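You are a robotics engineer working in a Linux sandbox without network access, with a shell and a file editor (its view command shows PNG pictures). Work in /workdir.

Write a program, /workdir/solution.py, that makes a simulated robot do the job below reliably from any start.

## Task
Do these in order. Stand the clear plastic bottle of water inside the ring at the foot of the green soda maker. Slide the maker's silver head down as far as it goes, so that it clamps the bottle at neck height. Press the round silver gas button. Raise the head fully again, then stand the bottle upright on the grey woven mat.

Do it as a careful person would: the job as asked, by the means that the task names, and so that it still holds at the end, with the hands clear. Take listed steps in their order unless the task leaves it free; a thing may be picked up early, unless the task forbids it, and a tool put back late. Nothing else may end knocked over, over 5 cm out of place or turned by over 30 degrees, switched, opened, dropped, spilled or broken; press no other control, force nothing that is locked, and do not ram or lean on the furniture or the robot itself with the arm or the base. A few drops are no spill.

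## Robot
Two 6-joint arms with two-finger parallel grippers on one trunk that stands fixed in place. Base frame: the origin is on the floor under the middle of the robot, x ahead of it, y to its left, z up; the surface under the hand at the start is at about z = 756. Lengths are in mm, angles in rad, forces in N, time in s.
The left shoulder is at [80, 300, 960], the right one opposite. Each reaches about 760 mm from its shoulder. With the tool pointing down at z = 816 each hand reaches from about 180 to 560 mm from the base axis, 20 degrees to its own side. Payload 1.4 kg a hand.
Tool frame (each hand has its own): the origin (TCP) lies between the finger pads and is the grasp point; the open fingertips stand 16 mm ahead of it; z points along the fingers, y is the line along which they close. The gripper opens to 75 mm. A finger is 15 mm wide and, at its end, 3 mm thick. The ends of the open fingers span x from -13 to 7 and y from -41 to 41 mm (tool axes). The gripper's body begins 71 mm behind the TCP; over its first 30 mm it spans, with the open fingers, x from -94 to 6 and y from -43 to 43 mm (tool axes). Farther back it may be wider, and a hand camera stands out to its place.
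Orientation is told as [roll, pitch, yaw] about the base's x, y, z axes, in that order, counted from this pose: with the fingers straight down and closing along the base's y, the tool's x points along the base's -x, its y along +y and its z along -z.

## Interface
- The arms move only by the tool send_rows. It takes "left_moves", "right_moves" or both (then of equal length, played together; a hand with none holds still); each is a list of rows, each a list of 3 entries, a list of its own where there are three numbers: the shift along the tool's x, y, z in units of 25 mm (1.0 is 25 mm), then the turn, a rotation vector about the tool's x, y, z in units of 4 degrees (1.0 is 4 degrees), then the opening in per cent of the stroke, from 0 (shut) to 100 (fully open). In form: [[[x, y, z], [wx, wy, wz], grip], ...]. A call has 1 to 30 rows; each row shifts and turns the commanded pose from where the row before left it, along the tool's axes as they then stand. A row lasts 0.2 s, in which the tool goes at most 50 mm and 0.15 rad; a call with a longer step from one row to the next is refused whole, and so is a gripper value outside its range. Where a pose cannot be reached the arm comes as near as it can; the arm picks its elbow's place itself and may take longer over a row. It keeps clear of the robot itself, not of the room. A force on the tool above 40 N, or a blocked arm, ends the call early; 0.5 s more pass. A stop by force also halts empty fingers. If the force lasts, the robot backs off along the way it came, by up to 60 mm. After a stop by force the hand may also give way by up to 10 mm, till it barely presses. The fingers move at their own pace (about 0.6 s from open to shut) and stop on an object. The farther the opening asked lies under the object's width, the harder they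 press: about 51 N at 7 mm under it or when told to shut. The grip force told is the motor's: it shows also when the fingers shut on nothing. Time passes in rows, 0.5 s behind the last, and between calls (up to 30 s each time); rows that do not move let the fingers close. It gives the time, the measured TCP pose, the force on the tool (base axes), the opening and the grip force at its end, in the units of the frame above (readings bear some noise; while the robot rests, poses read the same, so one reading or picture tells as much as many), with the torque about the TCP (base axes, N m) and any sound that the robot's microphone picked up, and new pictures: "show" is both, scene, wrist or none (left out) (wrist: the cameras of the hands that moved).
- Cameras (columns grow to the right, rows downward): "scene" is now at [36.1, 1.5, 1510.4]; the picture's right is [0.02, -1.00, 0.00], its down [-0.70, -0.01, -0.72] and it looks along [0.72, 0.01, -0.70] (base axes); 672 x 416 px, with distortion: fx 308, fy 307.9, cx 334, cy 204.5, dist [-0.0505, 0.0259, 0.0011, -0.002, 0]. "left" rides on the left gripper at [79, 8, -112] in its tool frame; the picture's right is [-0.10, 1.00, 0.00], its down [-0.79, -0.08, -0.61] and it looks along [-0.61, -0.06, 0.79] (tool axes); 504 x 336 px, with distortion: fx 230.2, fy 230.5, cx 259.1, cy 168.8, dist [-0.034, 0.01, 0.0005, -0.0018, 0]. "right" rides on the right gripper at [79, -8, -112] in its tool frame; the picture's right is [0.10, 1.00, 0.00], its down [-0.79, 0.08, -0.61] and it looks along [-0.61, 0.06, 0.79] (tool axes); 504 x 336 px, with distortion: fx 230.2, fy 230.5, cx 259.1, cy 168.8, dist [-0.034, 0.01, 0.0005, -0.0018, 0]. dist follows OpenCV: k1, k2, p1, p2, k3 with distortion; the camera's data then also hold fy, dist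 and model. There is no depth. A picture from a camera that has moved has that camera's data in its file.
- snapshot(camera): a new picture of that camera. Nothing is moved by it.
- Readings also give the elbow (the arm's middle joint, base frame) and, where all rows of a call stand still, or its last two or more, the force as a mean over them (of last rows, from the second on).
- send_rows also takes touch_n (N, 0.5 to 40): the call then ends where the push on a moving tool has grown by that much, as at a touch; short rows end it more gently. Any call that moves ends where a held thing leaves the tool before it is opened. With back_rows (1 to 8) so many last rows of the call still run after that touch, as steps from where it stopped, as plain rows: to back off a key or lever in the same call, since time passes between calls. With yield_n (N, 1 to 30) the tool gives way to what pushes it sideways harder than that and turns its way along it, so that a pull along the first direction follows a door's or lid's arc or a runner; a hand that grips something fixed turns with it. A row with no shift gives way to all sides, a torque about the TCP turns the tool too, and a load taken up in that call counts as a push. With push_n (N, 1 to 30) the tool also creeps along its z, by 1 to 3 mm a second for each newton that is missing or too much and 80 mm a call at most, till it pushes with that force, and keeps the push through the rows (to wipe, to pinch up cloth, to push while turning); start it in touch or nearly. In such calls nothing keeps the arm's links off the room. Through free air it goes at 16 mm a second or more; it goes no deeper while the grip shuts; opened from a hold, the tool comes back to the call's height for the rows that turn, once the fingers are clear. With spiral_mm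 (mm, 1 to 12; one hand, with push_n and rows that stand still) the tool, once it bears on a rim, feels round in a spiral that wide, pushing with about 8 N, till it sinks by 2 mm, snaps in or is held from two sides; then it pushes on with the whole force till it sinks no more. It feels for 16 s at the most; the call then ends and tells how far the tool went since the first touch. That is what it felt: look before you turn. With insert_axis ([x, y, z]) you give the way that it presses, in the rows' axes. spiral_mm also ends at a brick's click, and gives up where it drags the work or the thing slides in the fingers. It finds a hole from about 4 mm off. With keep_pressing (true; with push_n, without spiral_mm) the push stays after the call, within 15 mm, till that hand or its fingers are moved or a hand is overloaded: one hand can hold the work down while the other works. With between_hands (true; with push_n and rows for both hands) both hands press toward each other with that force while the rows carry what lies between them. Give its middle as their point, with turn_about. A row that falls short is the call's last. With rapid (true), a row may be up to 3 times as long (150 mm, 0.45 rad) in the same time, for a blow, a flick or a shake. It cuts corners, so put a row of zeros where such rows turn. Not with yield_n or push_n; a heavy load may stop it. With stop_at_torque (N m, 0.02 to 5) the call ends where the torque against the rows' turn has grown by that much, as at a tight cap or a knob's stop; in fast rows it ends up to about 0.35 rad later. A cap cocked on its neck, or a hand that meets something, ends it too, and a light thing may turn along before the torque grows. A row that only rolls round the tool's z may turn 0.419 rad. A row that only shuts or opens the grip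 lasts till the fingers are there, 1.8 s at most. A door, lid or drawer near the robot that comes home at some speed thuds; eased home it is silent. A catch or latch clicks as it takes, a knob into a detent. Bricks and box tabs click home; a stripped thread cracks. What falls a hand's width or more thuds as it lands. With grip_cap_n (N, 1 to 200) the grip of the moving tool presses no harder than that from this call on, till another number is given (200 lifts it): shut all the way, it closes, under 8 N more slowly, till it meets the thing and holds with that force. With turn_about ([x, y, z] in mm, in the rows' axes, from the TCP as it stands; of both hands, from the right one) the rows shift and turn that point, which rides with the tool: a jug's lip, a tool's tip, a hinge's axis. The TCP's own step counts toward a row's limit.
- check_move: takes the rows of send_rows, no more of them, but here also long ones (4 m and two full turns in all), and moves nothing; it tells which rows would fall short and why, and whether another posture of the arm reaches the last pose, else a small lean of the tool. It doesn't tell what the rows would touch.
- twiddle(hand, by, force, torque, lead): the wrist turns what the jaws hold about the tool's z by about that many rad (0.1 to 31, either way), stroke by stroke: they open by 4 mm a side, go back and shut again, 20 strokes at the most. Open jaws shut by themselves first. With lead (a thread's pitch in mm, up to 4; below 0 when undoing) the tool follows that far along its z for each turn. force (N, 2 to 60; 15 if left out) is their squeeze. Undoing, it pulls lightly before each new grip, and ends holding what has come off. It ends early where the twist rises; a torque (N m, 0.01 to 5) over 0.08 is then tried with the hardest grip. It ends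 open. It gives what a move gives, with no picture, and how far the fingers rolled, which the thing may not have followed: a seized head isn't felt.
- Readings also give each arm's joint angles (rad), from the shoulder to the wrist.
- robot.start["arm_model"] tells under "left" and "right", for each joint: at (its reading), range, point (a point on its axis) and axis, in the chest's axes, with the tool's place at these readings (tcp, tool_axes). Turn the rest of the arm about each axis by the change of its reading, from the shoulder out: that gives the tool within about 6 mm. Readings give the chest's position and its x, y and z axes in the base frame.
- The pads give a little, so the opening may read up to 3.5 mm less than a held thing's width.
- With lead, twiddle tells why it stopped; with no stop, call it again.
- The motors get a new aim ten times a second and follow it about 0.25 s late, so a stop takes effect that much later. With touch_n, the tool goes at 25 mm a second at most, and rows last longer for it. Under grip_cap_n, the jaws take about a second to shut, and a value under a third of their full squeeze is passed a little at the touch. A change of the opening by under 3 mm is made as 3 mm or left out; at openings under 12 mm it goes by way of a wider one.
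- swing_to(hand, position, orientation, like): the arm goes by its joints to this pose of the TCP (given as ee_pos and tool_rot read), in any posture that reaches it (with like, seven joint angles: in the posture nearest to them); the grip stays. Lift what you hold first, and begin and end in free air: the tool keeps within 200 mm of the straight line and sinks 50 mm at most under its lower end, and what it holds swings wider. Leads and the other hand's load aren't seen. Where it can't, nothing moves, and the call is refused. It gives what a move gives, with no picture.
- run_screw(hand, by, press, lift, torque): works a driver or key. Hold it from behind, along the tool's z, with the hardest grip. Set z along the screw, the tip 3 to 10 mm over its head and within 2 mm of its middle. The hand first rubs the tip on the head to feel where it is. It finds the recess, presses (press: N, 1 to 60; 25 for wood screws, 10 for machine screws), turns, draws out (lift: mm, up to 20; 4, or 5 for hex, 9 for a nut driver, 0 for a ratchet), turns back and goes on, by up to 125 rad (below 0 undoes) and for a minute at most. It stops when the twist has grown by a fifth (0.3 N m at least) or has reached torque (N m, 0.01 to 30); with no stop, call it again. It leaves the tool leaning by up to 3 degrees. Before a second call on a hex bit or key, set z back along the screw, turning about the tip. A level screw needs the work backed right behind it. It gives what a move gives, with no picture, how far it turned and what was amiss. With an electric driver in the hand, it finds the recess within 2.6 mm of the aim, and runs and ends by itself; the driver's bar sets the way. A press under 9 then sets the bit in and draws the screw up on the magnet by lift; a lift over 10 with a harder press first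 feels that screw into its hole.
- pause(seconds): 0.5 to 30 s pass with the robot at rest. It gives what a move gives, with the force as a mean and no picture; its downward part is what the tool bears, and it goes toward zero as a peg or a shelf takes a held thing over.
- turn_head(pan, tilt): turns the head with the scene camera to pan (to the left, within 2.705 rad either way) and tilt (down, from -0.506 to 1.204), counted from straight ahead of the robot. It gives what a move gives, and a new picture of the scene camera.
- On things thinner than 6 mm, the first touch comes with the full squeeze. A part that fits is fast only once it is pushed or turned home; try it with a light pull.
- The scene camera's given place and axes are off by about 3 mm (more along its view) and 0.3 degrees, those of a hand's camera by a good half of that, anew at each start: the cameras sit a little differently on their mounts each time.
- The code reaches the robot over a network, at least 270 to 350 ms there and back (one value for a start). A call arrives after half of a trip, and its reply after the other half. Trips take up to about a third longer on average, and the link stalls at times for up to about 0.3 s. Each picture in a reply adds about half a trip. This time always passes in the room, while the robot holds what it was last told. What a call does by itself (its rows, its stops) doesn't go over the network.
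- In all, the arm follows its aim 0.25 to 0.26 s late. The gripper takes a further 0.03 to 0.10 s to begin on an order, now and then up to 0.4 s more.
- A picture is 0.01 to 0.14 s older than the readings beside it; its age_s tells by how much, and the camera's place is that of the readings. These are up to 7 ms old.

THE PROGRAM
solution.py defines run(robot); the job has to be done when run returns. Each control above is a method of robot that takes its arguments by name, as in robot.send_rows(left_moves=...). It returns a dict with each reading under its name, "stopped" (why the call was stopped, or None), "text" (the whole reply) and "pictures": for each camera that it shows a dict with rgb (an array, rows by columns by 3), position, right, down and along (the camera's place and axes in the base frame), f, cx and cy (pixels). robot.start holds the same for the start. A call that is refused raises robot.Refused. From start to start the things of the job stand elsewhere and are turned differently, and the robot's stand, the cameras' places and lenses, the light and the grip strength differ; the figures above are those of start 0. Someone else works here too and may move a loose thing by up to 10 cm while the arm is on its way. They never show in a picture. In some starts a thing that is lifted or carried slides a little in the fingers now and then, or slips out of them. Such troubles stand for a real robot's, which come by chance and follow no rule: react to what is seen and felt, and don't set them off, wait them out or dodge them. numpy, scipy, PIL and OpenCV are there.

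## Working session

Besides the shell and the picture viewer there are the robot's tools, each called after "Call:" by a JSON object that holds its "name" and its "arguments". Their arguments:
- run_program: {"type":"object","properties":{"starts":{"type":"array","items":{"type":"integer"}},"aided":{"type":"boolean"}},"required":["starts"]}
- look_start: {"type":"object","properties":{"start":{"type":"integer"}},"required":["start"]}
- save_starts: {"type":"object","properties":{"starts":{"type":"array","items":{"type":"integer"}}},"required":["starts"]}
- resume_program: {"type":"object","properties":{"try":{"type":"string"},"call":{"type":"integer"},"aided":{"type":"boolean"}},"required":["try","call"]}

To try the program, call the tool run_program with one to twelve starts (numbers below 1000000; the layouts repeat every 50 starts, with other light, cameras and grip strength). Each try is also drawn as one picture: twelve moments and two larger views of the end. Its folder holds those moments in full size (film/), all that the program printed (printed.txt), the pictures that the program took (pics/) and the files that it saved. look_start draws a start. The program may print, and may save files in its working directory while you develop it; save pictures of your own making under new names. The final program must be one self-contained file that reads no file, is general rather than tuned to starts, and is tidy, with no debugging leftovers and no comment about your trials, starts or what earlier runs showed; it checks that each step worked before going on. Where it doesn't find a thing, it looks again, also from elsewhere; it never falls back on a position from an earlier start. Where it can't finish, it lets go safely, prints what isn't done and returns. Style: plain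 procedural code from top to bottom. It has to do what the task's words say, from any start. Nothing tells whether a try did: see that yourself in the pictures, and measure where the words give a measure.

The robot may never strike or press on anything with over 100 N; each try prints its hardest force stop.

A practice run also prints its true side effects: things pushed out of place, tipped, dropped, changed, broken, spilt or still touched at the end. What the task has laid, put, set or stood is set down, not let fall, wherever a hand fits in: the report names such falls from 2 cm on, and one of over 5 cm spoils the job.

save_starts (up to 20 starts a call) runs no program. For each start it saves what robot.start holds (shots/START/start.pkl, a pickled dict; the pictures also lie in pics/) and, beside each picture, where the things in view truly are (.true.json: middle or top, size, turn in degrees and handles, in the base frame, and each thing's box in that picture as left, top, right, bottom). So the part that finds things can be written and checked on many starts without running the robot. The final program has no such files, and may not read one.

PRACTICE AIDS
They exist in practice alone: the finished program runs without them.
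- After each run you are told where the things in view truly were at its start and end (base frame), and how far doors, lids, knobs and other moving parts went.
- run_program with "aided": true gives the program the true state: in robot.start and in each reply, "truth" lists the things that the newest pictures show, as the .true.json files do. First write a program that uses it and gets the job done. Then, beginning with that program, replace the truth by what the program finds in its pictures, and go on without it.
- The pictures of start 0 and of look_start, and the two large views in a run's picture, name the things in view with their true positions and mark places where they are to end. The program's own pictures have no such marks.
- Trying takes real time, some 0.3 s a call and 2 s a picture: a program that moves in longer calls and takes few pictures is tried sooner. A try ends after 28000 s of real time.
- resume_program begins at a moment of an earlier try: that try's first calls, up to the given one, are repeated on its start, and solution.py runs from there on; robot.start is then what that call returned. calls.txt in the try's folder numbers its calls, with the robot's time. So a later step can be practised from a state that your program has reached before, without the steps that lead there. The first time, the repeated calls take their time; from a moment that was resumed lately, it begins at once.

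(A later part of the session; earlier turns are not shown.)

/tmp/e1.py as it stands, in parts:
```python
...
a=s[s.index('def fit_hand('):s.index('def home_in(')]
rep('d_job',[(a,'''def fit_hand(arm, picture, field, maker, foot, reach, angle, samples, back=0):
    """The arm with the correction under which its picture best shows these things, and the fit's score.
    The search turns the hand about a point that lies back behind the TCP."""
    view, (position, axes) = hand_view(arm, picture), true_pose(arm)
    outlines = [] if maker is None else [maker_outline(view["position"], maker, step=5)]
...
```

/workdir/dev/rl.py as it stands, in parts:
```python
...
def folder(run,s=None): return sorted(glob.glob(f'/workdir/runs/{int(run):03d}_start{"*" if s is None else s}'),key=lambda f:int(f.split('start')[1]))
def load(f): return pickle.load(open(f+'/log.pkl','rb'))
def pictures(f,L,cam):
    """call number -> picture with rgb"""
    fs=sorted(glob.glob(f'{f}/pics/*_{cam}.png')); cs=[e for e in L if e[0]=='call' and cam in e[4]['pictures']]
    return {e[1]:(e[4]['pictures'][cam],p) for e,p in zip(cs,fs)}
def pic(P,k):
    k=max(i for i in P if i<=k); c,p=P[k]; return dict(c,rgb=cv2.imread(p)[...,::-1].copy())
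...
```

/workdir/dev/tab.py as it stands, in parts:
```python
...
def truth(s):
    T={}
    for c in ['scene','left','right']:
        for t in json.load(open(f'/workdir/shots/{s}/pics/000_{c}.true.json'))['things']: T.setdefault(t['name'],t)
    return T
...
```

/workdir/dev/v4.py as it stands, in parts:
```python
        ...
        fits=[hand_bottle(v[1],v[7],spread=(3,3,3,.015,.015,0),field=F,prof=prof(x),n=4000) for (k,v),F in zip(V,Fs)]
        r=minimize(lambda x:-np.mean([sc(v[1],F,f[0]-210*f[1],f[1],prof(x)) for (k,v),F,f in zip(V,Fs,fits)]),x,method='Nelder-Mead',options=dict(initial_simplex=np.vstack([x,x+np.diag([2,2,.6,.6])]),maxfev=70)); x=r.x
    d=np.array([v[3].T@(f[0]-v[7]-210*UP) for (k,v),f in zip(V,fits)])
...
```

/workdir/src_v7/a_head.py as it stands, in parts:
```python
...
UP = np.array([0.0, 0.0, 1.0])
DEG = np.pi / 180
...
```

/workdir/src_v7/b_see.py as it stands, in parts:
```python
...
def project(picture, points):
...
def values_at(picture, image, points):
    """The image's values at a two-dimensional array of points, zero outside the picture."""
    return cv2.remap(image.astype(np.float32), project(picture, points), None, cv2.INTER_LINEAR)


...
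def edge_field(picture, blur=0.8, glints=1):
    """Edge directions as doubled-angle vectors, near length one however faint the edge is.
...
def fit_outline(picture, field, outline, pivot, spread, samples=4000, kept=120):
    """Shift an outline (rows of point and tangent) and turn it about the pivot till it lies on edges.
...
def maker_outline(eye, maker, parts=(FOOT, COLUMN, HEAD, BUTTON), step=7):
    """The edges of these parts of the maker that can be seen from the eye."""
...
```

```bash
cd /workdir; cat dev/z31.py; cat > dev/z37.py <<'E'
import sys; sys.path.insert(0,'/workdir/dev')
from rl import *
for f in sorted(glob.glob('/workdir/runs/*_start*')):
    try: L=load(f)
    except Exception: continue
    n=sum(1 for e in L if e[0]=='call' and e[4].get('truth'))
    s=[e for e in L if e[0]=='note' and e[2]=='seated']
    if s: print(f[14:],'aided' if n else '',[( (e[4]['foot']-e[4]['maker']['seat'])[:2].round(1).tolist(),(e[4]['axis'][:2]/DEG).round(1).tolist()) for e in s])
E
python dev/z37.py
```

```text
# bottle checks before a take
import sys; sys.path.insert(0,'/workdir/dev')
from rl import *
for run in sys.argv[1:]:
  for f in folder(run):
    L=load(f); o=[]; cur=[]
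    for e in L:
        if e[0]!='note': continue
        if e[2]=='plan' : cur=[]
        if e[2]=='bottle': cur.append(('-' if e[4]['foot'] is None else '')+'%.2f'%e[4]['score'])
        if e[2]=='taken': o.append(' '.join(cur)); cur=[]
    print(f[-12:],' | '.join(o))
013_start0 aided [([6.9, -1.5], [-0.3, 0.0])]
014_start0 aided [([-0.5, 0.5], [0.0, -0.1])]
014_start3 aided [([2.2, 2.8], [0.8, -0.4])]
021_start51 aided [([0.5, 1.7], [-1.0, 0.2])]
021_start52 aided [([0.0, 1.7], [-0.2, 0.2])]
021_start54 aided [([-1.8, 1.4], [-0.2, 0.1])]
021_start55 aided [([-2.8, 2.0], [0.4, 0.3])]
021_start56 aided [([7.7, 2.8], [-0.2, 0.3]), ([8.7, -5.9], [-0.2, 0.5]), ([3.3, -0.3], [-0.6, 0.3])]
021_start57 aided [([-1.9, 1.7], [0.6, -0.3])]
021_start58 aided [([5.4, 4.2], [-0.1, -0.4])]
021_start59 aided [([-0.0, 1.2], [0.6, -0.0])]
021_start60 aided [([1.7, -0.3], [-0.9, -0.1])]
021_start61 aided [([-0.7, -4.1], [0.5, 0.4])]
021_start62 aided [([-0.3, 0.3], [0.7, -0.1])]
023_start103 aided [([-0.7, 1.3], [0.5, -0.3])]
023_start56 aided [([5.1, 1.2], [-0.8, 0.3])]
023_start61 aided [([4.7, -1.4], [0.1, 0.3])]
023_start71 aided [([3.2, 0.4], [0.3, -0.2])]
023_start82 aided [([8.8, 3.8], [-0.8, -0.3])]
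023_start85 aided [([7.9, 3.4], [-0.1, 0.1])]
023_start90 aided [([-1.5, 0.7], [0.2, 0.2])]
023_start92 aided [([2.8, -1.7], [0.4, 0.1])]
023_start93 aided [([-0.1, 1.8], [0.1, 0.2])]
023_start95 aided [([2.6, 2.8], [-1.3, 0.4])]
023_start98 aided [([-1.5, 2.3], [-0.3, 0.2])]
026_start104  [([0.3, 0.1], [0.4, 0.1])]
026_start105  [([4.1, 2.7], [0.3, -0.4])]
026_start106  [([-0.4, -1.5], [-0.4, 0.3])]
026_start107  [([3.3, 0.6], [-0.1, 0.0])]
026_start108  [([-2.2, 3.5], [0.5, -0.0])]
026_start109  [([0.5, 5.6], [0.3, -0.4])]
026_start110  [([7.8, 2.5], [-0.5, -0.2])]
026_start111  [([0.7, -1.3], [0.4, 0.3])]
026_start112  [([3.6, 3.2], [-0.1, -0.3])]
026_start113  [([-1.1, -1.8], [0.8, 0.2])]
026_start114  [([0.6, 3.5], [-0.7, -0.4])]
026_start115  [([-2.4, 2.2], [0.9, -0.3])]
027_start116  [([-1.3, 1.7], [0.9, -0.0])]
027_start117  [([1.3, -0.2], [-0.3, 0.3])]
027_start118  [([-2.9, -0.1], [0.5, 0.4])]
027_start119  [([1.0, -1.1], [-0.5, 0.1])]
027_start120  [([2.3, 0.5], [-0.1, 0.2])]
027_start121  [([2.4, 4.5], [-0.2, -0.1])]
027_start122  [([-2.2, -1.1], [0.3, -0.1])]
027_start123  [([-2.4, -1.4], [0.7, 0.1])]
027_start165  [([-1.5, 0.4], [0.3, -0.1])]
028_start124  [([-1.0, 3.9], [-0.1, 0.4])]
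028_start125  [([-1.9, -2.0], [0.3, -0.2])]
028_start126  [([-0.6, 3.5], [-0.3, -0.3])]
028_start127  [([0.4, 1.1], [1.1, -0.4])]
028_start142  [([9.6, 1.7], [-0.4, 0.1])]
028_start145  [([-2.5, -0.6], [0.6, 0.1])]
028_start152  [([-1.7, 3.4], [-0.1, -0.4])]
028_start164  [([2.6, 2.7], [0.4, -0.4])]
028_start317  [([-0.4, -3.4], [-0.8, 0.2])]
028_start367  [([0.4, -5.4], [-0.7, 0.3])]
028_start417  [([-2.8, -1.2], [0.6, 0.5])]
028_start467  [([1.0, -2.9], [-0.0, 0.3])]
029_start11  [([-1.1, -0.4], [-0.8, 0.2])]
029_start3  [([0.7, 2.0], [0.9, -0.3])]
029_start36  [([9.2, 0.5], [-0.6, 0.6])]
029_start51  [([-1.6, -0.5], [-0.8, 0.2])]
029_start54  [([-2.0, 1.7], [-0.2, -0.3])]
029_start57  [([0.3, -1.5], [0.8, -0.3])]
029_start9  [([-0.5, 0.2], [0.7, -0.2])]
030_start109  [([-2.8, 1.9], [0.5, -0.5])]
030_start115  [([1.2, 0.7], [0.7, -0.2])]
030_start128  [([-1.0, 2.0], [-0.1, -0.0])]
030_start130  [([-7.1, 0.1], [2.9, -0.3]), ([-6.6, 4.3], [3.0, -0.6]), ([-6.1, 2.7], [2.7, -0.4]), ([6.7, -0.6], [-0.6, 0.1])]
030_start131  [([-0.6, 2.1], [-0.4, 0.2])]
030_start132  [([0.2, 1.7], [-0.6, 0.3])]
030_start133  [([1.4, 5.2], [0.4, -0.6])]
030_start134  [([1.1, 1.4], [-0.4, 0.1])]
030_start135  [([-2.9, 0.2], [0.4, -0.3])]
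030_start517  [([-2.3, -4.4], [0.0, 0.3])]
```

```bash
cd /workdir; cat > dev/z38.py <<'E'
import sys; sys.path.insert(0,'/workdir/dev')
from rl import *
f=folder(sys.argv[1],sys.argv[2])[0]; L=load(f); P=pictures(f,L,'scene'); tiles=[]
for k in map(int,sys.argv[3:]):
    p=pic(P,k); e=[e for e in L if e[0]=='note' and e[1]>=k and 'maker' in e[4] and e[2] in('ring','seated','maker')][0]; m=e[4]['maker']
    c=sol.project(p,m['seat']+UP*170); x0,y0=int(c[0]-45),int(c[1]-105); S=5
    im=cv2.resize(p['rgb'][y0:y0+190,x0:x0+90],None,fx=S,fy=S,interpolation=cv2.INTER_CUBIC); im2=im.copy()
    for u,v in sol.project(p,sol.maker_outline(p['position'],m)[:,:3]): cv2.circle(im2,(int((u-x0+.5)*S),int((v-y0+.5)*S)),1,(255,255,0),-1)
    tiles+=[im,im2]
cv2.imwrite('/workdir/v/a.png',np.hstack(tiles)[...,::-1])
E
python dev/z38.py 30 130 9 244
```

```text
(no output)
```

View /workdir/v/a.png

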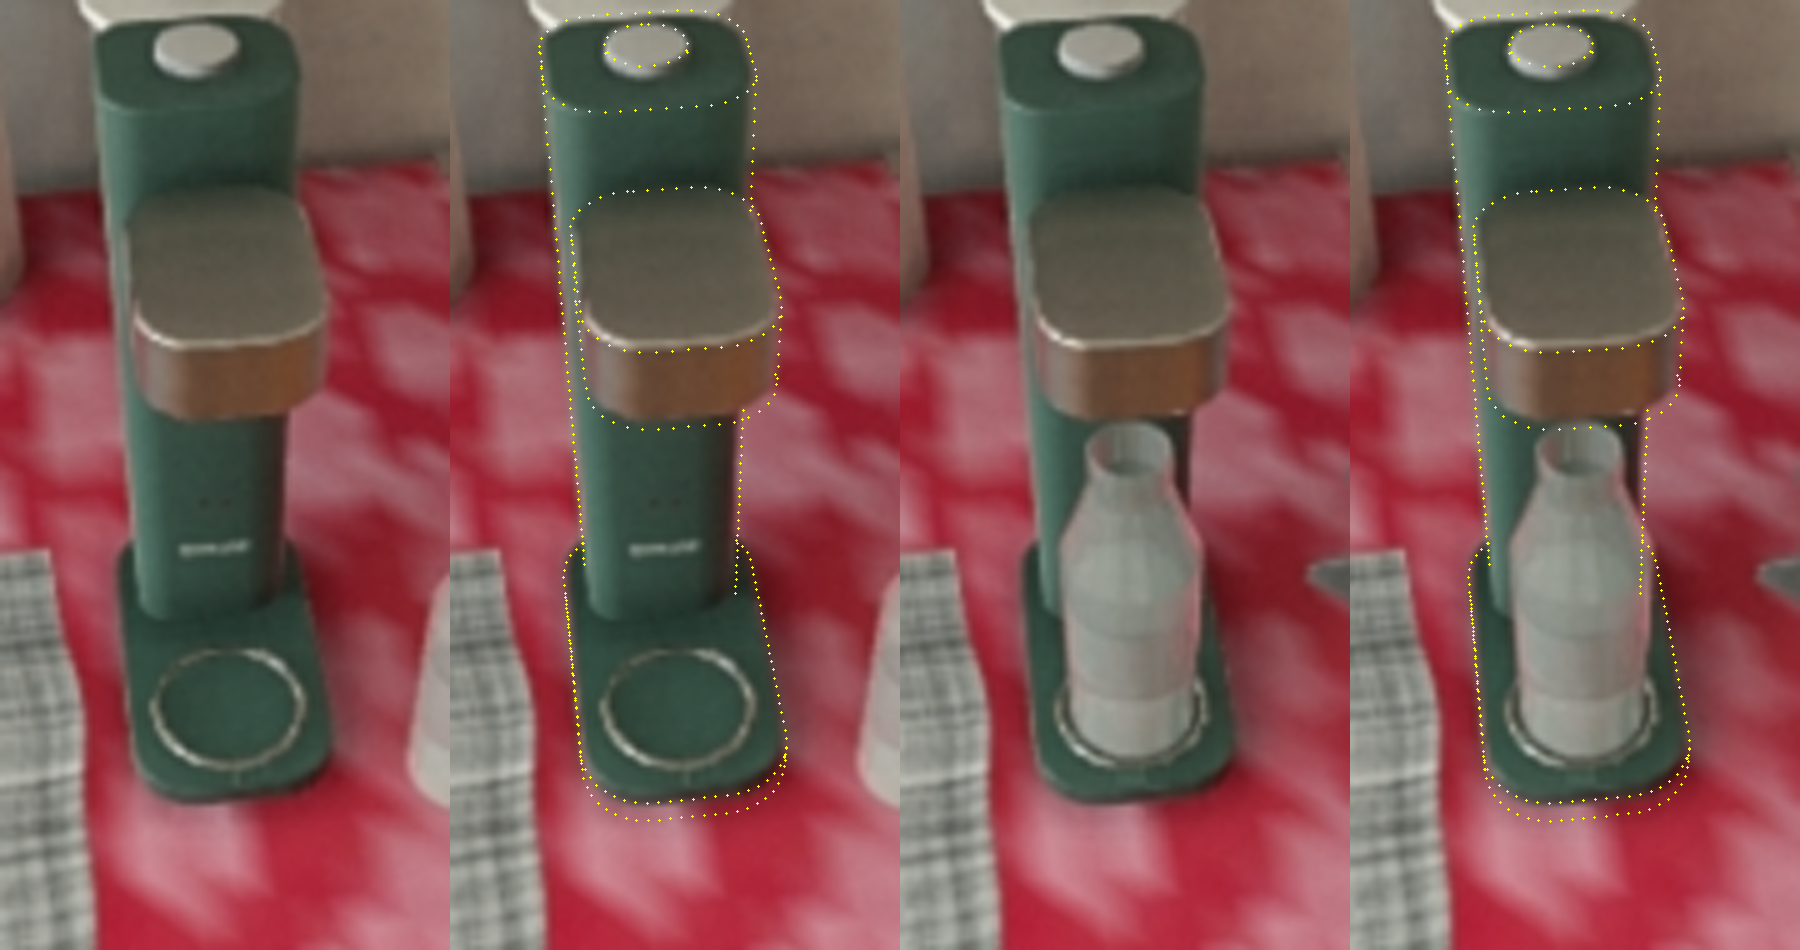

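```bash
cd /workdir/dev; cat tab.py | head -20; python - <<'E'
from tab import truth
import json
T=truth(30)
for k,v in T.items():
    if 'soda' in k: print(k,json.dumps(v)[:600])
for n in (0,1,2,30,42,36,17): 
    T=truth(n); print(n,[ (k,v.get('size')) for k,v in T.items() if 'soda' in k])
E
```

```text
import json,pickle,numpy as np
def truth(s):
    T={}
    for c in ['scene','left','right']:
        for t in json.load(open(f'/workdir/shots/{s}/pics/000_{c}.true.json'))['things']: T.setdefault(t['name'],t)
    return T
if __name__=='__main__':
  for s in range(30,50):
    T=truth(s)
    d=pickle.load(open(f'shots/{s}/start.pkl','rb'))
    g=lambda n,k: T.get(n,{}).get(k)
    print(s,'bot',g('soda bottle','centre'),'seat',g('soda maker bottle seat','top'),g('soda maker bottle seat','yaw'),'mat',g('woven table mat','centre'),d['head pan, tilt'], np.round(d['left_ee_pos']),np.round(d['right_ee_pos']))
  print(truth(17)['woven table mat'])
soda bottle {"name": "soda bottle", "centre": [511.0, -218.0, 869.0], "size": [80.0, 79.0, 225.0], "yaw": 107.0, "tilt": 0, "foot_top_z": [757.0, 982.0], "box": [420, 248, 465, 320]}
soda maker bottle seat {"name": "soda maker bottle seat", "top": [562.0, -70.0, 777.0], "size": [80.0, 80.0], "yaw": -90.0}
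soda maker head {"name": "soda maker head", "centre": [575.0, -70.0, 1084.0], "handles": [[535.0, -70.0, 1084.0]], "moves": "slides", "axis": [0.0, 0.0, -1.0], "now": 0.8, "shut_open": [0.0, 58.0], "box": [374, 176, 419, 225]}
soda maker gas button {"name": "soda maker gas button", "centre": [680.0, -70.0, 1151.0], "handles": [[680.0, -70.0, 1154.0]], "moves": "slides", "axis": [0.0, 0.0, -1.0], "now": -0.0, "shut_open": [0.0, 3.0], "box": [388, 145, 406, 155]}
soda maker {"name": "soda maker", "centre": [615.0, -70.0, 952.0], "size": [130.0, 230.0, 390.0], "yaw": -90.0, "tilt": 0, "foot_top_z": [757.0, 1147.0], "box": [358, 142, 418, 307]}
0 [('soda bottle', [80.0, 79.0, 225.0]), ('soda maker bottle seat', [80.0, 80.0]), ('soda maker head', None), ('soda maker gas button', None), ('soda maker', [130.0, 230.0, 390.0])]
1 [('soda bottle', [80.0, 79.0, 225.0]), ('soda maker bottle seat', [80.0, 80.0]), ('soda maker head', None), ('soda maker gas button', None), ('soda maker', [130.0, 230.0, 390.0])]
2 [('soda bottle', [80.0, 79.0, 225.0]), ('soda maker bottle seat', [80.0, 80.0]), ('soda maker head', None), ('soda maker gas button', None), ('soda maker', [130.0, 230.0, 390.0])]
30 [('soda bottle', [80.0, 79.0, 225.0]), ('soda maker bottle seat', [80.0, 80.0]), ('soda maker head', None), ('soda maker gas button', None), ('soda maker', [130.0, 230.0, 390.0])]
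42 [('soda bottle', [80.0, 79.0, 225.0]), ('soda maker bottle seat', [80.0, 80.0]), ('soda maker head', None), ('soda maker gas button', None), ('soda maker', [130.0, 230.0, 390.0])]
36 [('soda bottle', [80.0, 79.0, 225.0]), ('soda maker bottle seat', [80.0, 80.0]), ('soda maker head', None), ('soda maker gas button', None), ('soda maker', [130.0, 230.0, 390.0])]
17 [('soda bottle', [80.0, 79.0, 225.0]), ('soda maker bottle seat', [80.0, 80.0]), ('soda maker head', None), ('soda maker gas button', None), ('soda maker', [130.0, 230.0, 390.0])]
```

```bash
cd /workdir/dev; cat > z39.py <<'E'
# 3-D fits of the maker in the head's picture, ring radius
import sys; sys.path.insert(0,'/workdir/dev')
from rl import *
from tab import truth
from scipy.ndimage import gaussian_filter
from scipy.optimize import minimize
def ringfit(p,seat,z=1.5):
    g=gaussian_filter(p['rgb'].astype(np.float32).mean(2),.6); a=np.linspace(0,2*np.pi,80,endpoint=False); H=np.c_[np.cos(a),np.sin(a),0*a]
    def sc(v):
        c=seat+[v[0],v[1],z]; V=sol.values_at(p,g,np.array([c+H*(v[2]+d) for d in(-7,0,7)])); return -np.tanh((V[1]-np.maximum(V[0],V[2]))/25).mean()
    best=min(((sc([x,y,46.5]),x,y) for x in range(-12,13,2) for y in range(-6,7,2)))
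    r=minimize(sc,[best[1],best[2],46.5],method='Nelder-Mead',options=dict(initial_simplex=np.array([best[1],best[2],46.5])+np.r_[[[0,0,0]],np.eye(3)]))
    return r.x,-r.fun
if __name__=='__main__':
  for run in sys.argv[1:]:
    for f in folder(run):
        L=load(f); P=pictures(f,L,'scene'); e=[e for e in L if e[0]=='note' and e[2]=='maker'][0]; m=e[4]['maker']; p=pic(P,e[1]); F=sol.edge_field(p)
        n=int(f.split('start')[1])%50; t=np.array(truth(n)['soda maker bottle seat']['top'])
        o=sol.maker_outline(p['position'],m)
        s3,R3,c3=sol.fit_outline(p,F,o,m['seat'],[5,3,5,0,0,.03]); s6,R6,c6=sol.fit_outline(p,F,o,m['seat'],[5,3,5,.006,.006,.03]); s2,R2,c2=sol.fit_outline(p,F,o,m['seat'],[5,3,0,0,0,.03])
        def flat(x): d=x-p['position']; return (p['position']+d*(sol.SEAT-p['position'][2])/d[2])[:2]
        r,c=ringfit(p,m['seat']); rc=m['seat'][:2]+r[:2]
        print(f[14:],'ring-true',(rc-t[:2]),'r%.1f %.2f'%(r[2],c),'| now',m['seat'][:2]-rc,'%.2f'%c2,'3d',flat(m['seat']+s3)-rc,'dz%.1f %.2f'%(s3[2],c3),'6d',flat(m['seat']+s6)-rc,'dz%.1f %.2f'%(s6[2],c6))
E
python z39.py 23 26 27 28 30
```

```text
023_start56 ring-true [ 3.7 -3.9] r46.2 0.73 | now [-1.8  0.7] 0.44 3d [-0.8  0.3] dz-6.8 0.50 6d [-0.8 -0.8] dz-6.3 0.53
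023_start61 ring-true [ 2.4 -2.6] r46.4 0.69 | now [-0.7 -0.1] 0.51 3d [0.5 0. ] dz-2.2 0.52 6d [-0.2 -0.8] dz-1.6 0.54
023_start67 ring-true [10.  -0.3] r47.3 0.55 | now [-0.2 -1. ] 0.49 3d [-0.3 -1. ] dz0.2 0.49 6d [ 0.1 -1.1] dz0.5 0.50
023_start71 ring-true [ 7.  -0.8] r46.9 0.45 | now [-1.  -2.6] 0.54 3d [-0.6 -3. ] dz-1.0 0.55 6d [-0.5 -2.5] dz-1.1 0.55
023_start82 ring-true [-2.6  1.7] r46.5 0.39 | now [-6.3 -2.1] 0.46 3d [ 0.1 -3.2] dz-7.3 0.51 6d [-0.2 -2.9] dz-7.4 0.51
023_start85 ring-true [-1.4  5.1] r46.3 0.66 | now [-1.3 -1. ] 0.47 3d [-0.6 -1.5] dz-7.4 0.55 6d [-0.7 -1.6] dz-7.4 0.55
023_start90 ring-true [-2.7  2.1] r46.4 0.57 | now [-2.2 -0.5] 0.47 3d [-0.5 -0.7] dz-4.8 0.50 6d [-0.8 -0.7] dz-4.8 0.50
023_start92 ring-true [1.2 0.5] r46.5 0.67 | now [-2.6 -0.2] 0.45 3d [-1.2 -0.1] dz-3.2 0.46 6d [-1.2 -1.6] dz-3.4 0.48
023_start93 ring-true [4.7 2.3] r46.8 0.69 | now [-1.1 -1. ] 0.51 3d [-0.6 -1.3] dz-2.4 0.52 6d [-0.9 -1.6] dz-2.4 0.52
023_start95 ring-true [5.2 2.7] r46.6 0.45 | now [-0.9 -1.5] 0.53 3d [ 0.1 -1.6] dz-2.7 0.54 6d [ 0.3 -1.6] dz-2.9 0.54
023_start98 ring-true [-0.4  2.9] r46.5 0.58 | now [-0.9 -0.9] 0.49 3d [-0.1 -1.1] dz-3.7 0.51 6d [-0.6 -1.7] dz-3.5 0.53
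023_start103 ring-true [-7.   7.9] r46.5 0.77 | now [-1.  -1.6] 0.50 3d [-0.3 -2.2] dz-2.5 0.52 6d [-0.1 -1.5] dz-2.6 0.53
026_start104 ring-true [2.5 0.3] r47.5 0.62 | now [ 2.4 -1.9] 0.52 3d [ 1.3 -1.5] dz3.0 0.53 6d [ 1.4 -1.5] dz3.2 0.53
026_start105 ring-true [3.6 2.8] r46.8 0.61 | now [-1.6 -2.7] 0.49 3d [-0.2 -3.1] dz-3.9 0.51 6d [-0.  -2.8] dz-4.0 0.51
026_start106 ring-true [ 5.4 -2.1] r46.5 0.70 | now [-0.7 -1.5] 0.50 3d [ 0.  -1.5] dz-1.9 0.51 6d [ 0.2 -1.7] dz-1.8 0.51
026_start107 ring-true [3.9 0.3] r46.3 0.63 | now [-2.1 -1. ] 0.50 3d [-0.4 -1.4] dz-4.6 0.53 6d [-0.2 -1.9] dz-4.1 0.54
026_start108 ring-true [-4.2  4.7] r47.2 0.53 | now [-0.3 -2.3] 0.53 3d [ 0.  -2.4] dz-0.8 0.53 6d [-0.1 -2.5] dz-0.8 0.53
026_start109 ring-true [-2.2  2.7] r46.6 0.63 | now [-1.3 -2.5] 0.52 3d [-0.4 -3. ] dz-2.5 0.53 6d [-0.7 -2.1] dz-2.8 0.54
026_start110 ring-true [1.1 3.5] r46.4 0.60 | now [-7.3 -1.7] 0.45 3d [-1.7 -2.1] dz-7.2 0.52 6d [-1.6 -2.2] dz-7.1 0.52
026_start111 ring-true [6.9 3.1] r47.4 0.36 | now [ 0.1 -2.1] 0.55 3d [ 0.1 -2.2] dz-0.6 0.55 6d [ 0.3 -2.2] dz-0.6 0.55
026_start112 ring-true [7.3 7.7] r46.7 0.47 | now [-2.1 -2.5] 0.53 3d [-1.7 -2.6] dz-2.2 0.54 6d [-1.6 -2.3] dz-2.0 0.55
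026_start113 ring-true [1.7 1.3] r46.9 0.48 | now [ 0.3 -2.1] 0.53 3d [ 0.3 -1.9] dz0.3 0.53 6d [-0.1 -2.7] dz0.4 0.53
026_start114 ring-true [5.5 6. ] r47.0 0.58 | now [-1.2 -2.6] 0.49 3d [-0.2 -3.1] dz-5.0 0.53 6d [-0.2 -2.6] dz-4.8 0.53
026_start115 ring-true [-3.5  8.1] r46.7 0.34 | now [-0.2 -2.9] 0.54 3d [-0.1 -3.2] dz-0.4 0.54 6d [-0.3 -2.9] dz-0.5 0.55
027_start116 ring-true [0.3 2.8] r47.1 0.61 | now [ 1.1 -1.5] 0.51 3d [ 0.8 -1.4] dz0.8 0.51 6d [ 0.2 -1.9] dz1.1 0.52
027_start117 ring-true [6.  2.7] r46.9 0.54 | now [-0.2 -0.2] 0.51 3d [-0.  -0.1] dz-1.1 0.51 6d [ 0.4 -0.5] dz-1.2 0.52
027_start118 ring-true [ 7. -1.] r47.3 0.56 | now [-0.5 -1.2] 0.51 3d [ 0.2 -1.2] dz-1.8 0.51 6d [ 0.1 -2.2] dz-1.6 0.52
027_start119 ring-true [-1.9  6.8] r46.1 0.73 | now [-5.9 -0.4] 0.45 3d [-0.3 -1. ] dz-6.2 0.49 6d [-0.5 -0.7] dz-6.2 0.50
027_start120 ring-true [ 4.1 -1.4] r46.6 0.68 | now [-2.4 -0.5] 0.47 3d [-0.4 -1.1] dz-4.8 0.51 6d [-0.6 -1.5] dz-4.6 0.52
027_start121 ring-true [1.9 2.4] r47.3 0.47 | now [-1.8 -2.3] 0.51 3d [-0.4 -2.4] dz-4.9 0.55 6d [-0.4 -2.4] dz-5.1 0.55
027_start122 ring-true [2.5 9.7] r46.7 0.50 | now [-0.9 -3.1] 0.48 3d [-0.1 -4. ] dz-2.3 0.49 6d [-0.7 -2.4] dz-2.1 0.50
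027_start123 ring-true [2.4 0.7] r46.9 0.43 | now [-0.8 -3.2] 0.53 3d [-0.4 -3.5] dz-1.8 0.54 6d [-0.1 -2.8] dz-2.0 0.54
027_start165 ring-true [1.1 7.5] r46.7 0.65 | now [-1.6 -1.6] 0.48 3d [-0.6 -2.1] dz-4.6 0.52 6d [-0.7 -1.3] dz-4.4 0.52
027_start167 ring-true [-0.5  9.4] r47.8 0.53 | now [ 5.  -0.4] 0.50 3d [ 2.3 -2.2] dz3.8 0.52 6d [ 2.  -1.8] dz4.0 0.52
027_start217 ring-true [-0.1  1.9] r46.5 0.50 | now [ 0.4 -2.8] 0.53 3d [ 1.2 -2.4] dz-2.8 0.55 6d [ 0.9 -2.2] dz-3.2 0.55
027_start267 ring-true [ 3.1 -0.1] r47.0 0.76 | now [1.5 0.7] 0.52 3d [0.  0.3] dz3.4 0.53 6d [ 0.3 -0.3] dz3.5 0.54
028_start124 ring-true [3.1 0.3] r47.1 0.63 | now [ 0.9 -2.3] 0.55 3d [ 0.8 -2.3] dz-0.0 0.55 6d [ 1.1 -2.4] dz0.2 0.55
028_start125 ring-true [-3.3 -0.4] r46.6 0.56 | now [-1.4 -1.7] 0.50 3d [-0.4 -2.1] dz-2.1 0.51 6d [-0.8 -2. ] dz-2.1 0.51
028_start126 ring-true [ 4.1 10.7] r46.5 0.61 | now [-1.6 -3.3] 0.48 3d [-0.6 -3.6] dz-3.2 0.49 6d [-0.4 -2.9] dz-3.0 0.51
028_start127 ring-true [8.6 6.1] r47.5 0.39 | now [ 0.6 -3.7] 0.50 3d [-0.2 -4. ] dz3.5 0.51 6d [-0.1 -3.4] dz3.5 0.52
028_start142 ring-true [ 4.8 -1.6] r46.4 0.69 | now [-6.5 -0.4] 0.46 3d [-1.3 -0.8] dz-6.5 0.52 6d [-1.1 -1.1] dz-6.5 0.52
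028_start145 ring-true [6.8 1.2] r47.9 0.41 | now [ 1.8 -2.8] 0.50 3d [ 0.5 -2.4] dz2.9 0.51 6d [ 0.8 -3. ] dz2.8 0.52
028_start152 ring-true [6.  1.2] r46.6 0.41 | now [ 0.5 -2.4] 0.51 3d [ 1.2 -2.8] dz-2.4 0.51 6d [ 1.6 -2.2] dz-2.8 0.51
028_start164 ring-true [-2.1  4.4] r46.6 0.65 | now [ 0.1 -2.3] 0.54 3d [ 0.4 -2.5] dz-1.2 0.54 6d [ 0.3 -1.7] dz-1.2 0.55
028_start317 ring-true [2.1 2.9] r46.4 0.67 | now [-1.6 -1. ] 0.49 3d [-0.  -0.7] dz-5.8 0.53 6d [ 0.3 -1.6] dz-5.7 0.53
028_start367 ring-true [ 1.6 -4.1] r46.4 0.44 | now [-0.1 -0.1] 0.44 3d [0.4 0. ] dz-6.6 0.49 6d [ 1.  -1.2] dz-6.8 0.51
028_start417 ring-true [-1.9 -2.4] r46.8 0.59 | now [1.7 0.1] 0.55 3d [ 1.7 -0. ] dz0.6 0.55 6d [ 1.6 -0.5] dz0.3 0.55
028_start467 ring-true [3.1 4.8] r46.6 0.74 | now [-1.2 -1.4] 0.54 3d [-0.5 -1.1] dz-1.9 0.55 6d [-0.2 -1.2] dz-1.9 0.55
030_start29 ring-true [12.2  5.9] r47.1 0.35 | now [-0.4 -1.9] 0.48 3d [-0.3 -2. ] dz-0.5 0.48 6d [ 0.1 -1.8] dz-0.6 0.48
030_start109 ring-true [-2.7  2.4] r46.8 0.62 | now [-1. -2.] 0.51 3d [-0.1 -2.4] dz-2.5 0.52 6d [-0.3 -1.6] dz-2.5 0.54
030_start115 ring-true [-3.8  7.9] r47.0 0.33 | now [ 0.1 -3.1] 0.54 3d [ 0.3 -3.2] dz-0.4 0.54 6d [ 0.3 -2.8] dz-0.7 0.55
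030_start128 ring-true [ 0.8 -0.5] r46.3 0.76 | now [-2.6 -0.8] 0.48 3d [-0.8 -0.8] dz-4.3 0.51 6d [-0.9 -2. ] dz-4.7 0.52
030_start129 ring-true [ 1.8 -1.2] r47.2 0.45 | now [-2.8  1.4] 0.42 3d [-0.1  0.4] dz-4.2 0.44 6d [-0.3 -0.3] dz-4.0 0.44
030_start130 ring-true [-0.   5.9] r46.2 0.68 | now [-8.1 -1. ] 0.45 3d [-0. -2.] dz-9.1 0.51 6d [ 0.1 -1.9] dz-9.1 0.51
030_start131 ring-true [ 9.3 -0.7] r47.0 0.47 | now [-0.6 -1.8] 0.53 3d [-0.6 -1.8] dz0.0 0.53 6d [-0.5 -1.6] dz0.2 0.53
030_start132 ring-true [ 0.3 -1.1] r46.6 0.74 | now [-2.  -1.2] 0.50 3d [-0.2 -1.7] dz-4.9 0.54 6d [-0.5 -2.3] dz-4.6 0.55
030_start133 ring-true [0.8 2.1] r46.8 0.78 | now [-1.1 -0.6] 0.53 3d [-0.7 -0.7] dz-1.9 0.53 6d [-0.8 -0.7] dz-1.8 0.53
030_start134 ring-true [-1.  2.] r46.3 0.60 | now [-0.8 -0.7] 0.48 3d [-0.6 -1.3] dz-7.5 0.53 6d [-0.8 -1.5] dz-7.4 0.53
030_start135 ring-true [11.   2.6] r47.5 0.65 | now [-0.3 -2.5] 0.53 3d [-1.1 -2.6] dz1.7 0.54 6d [-0.8 -1.7] dz1.9 0.54
030_start517 ring-true [-3.2 -1.2] r46.9 0.67 | now [ 0.6 -0.3] 0.53 3d [ 1.4 -0.1] dz-2.3 0.54 6d [ 1.4 -0.5] dz-2.2 0.54
```

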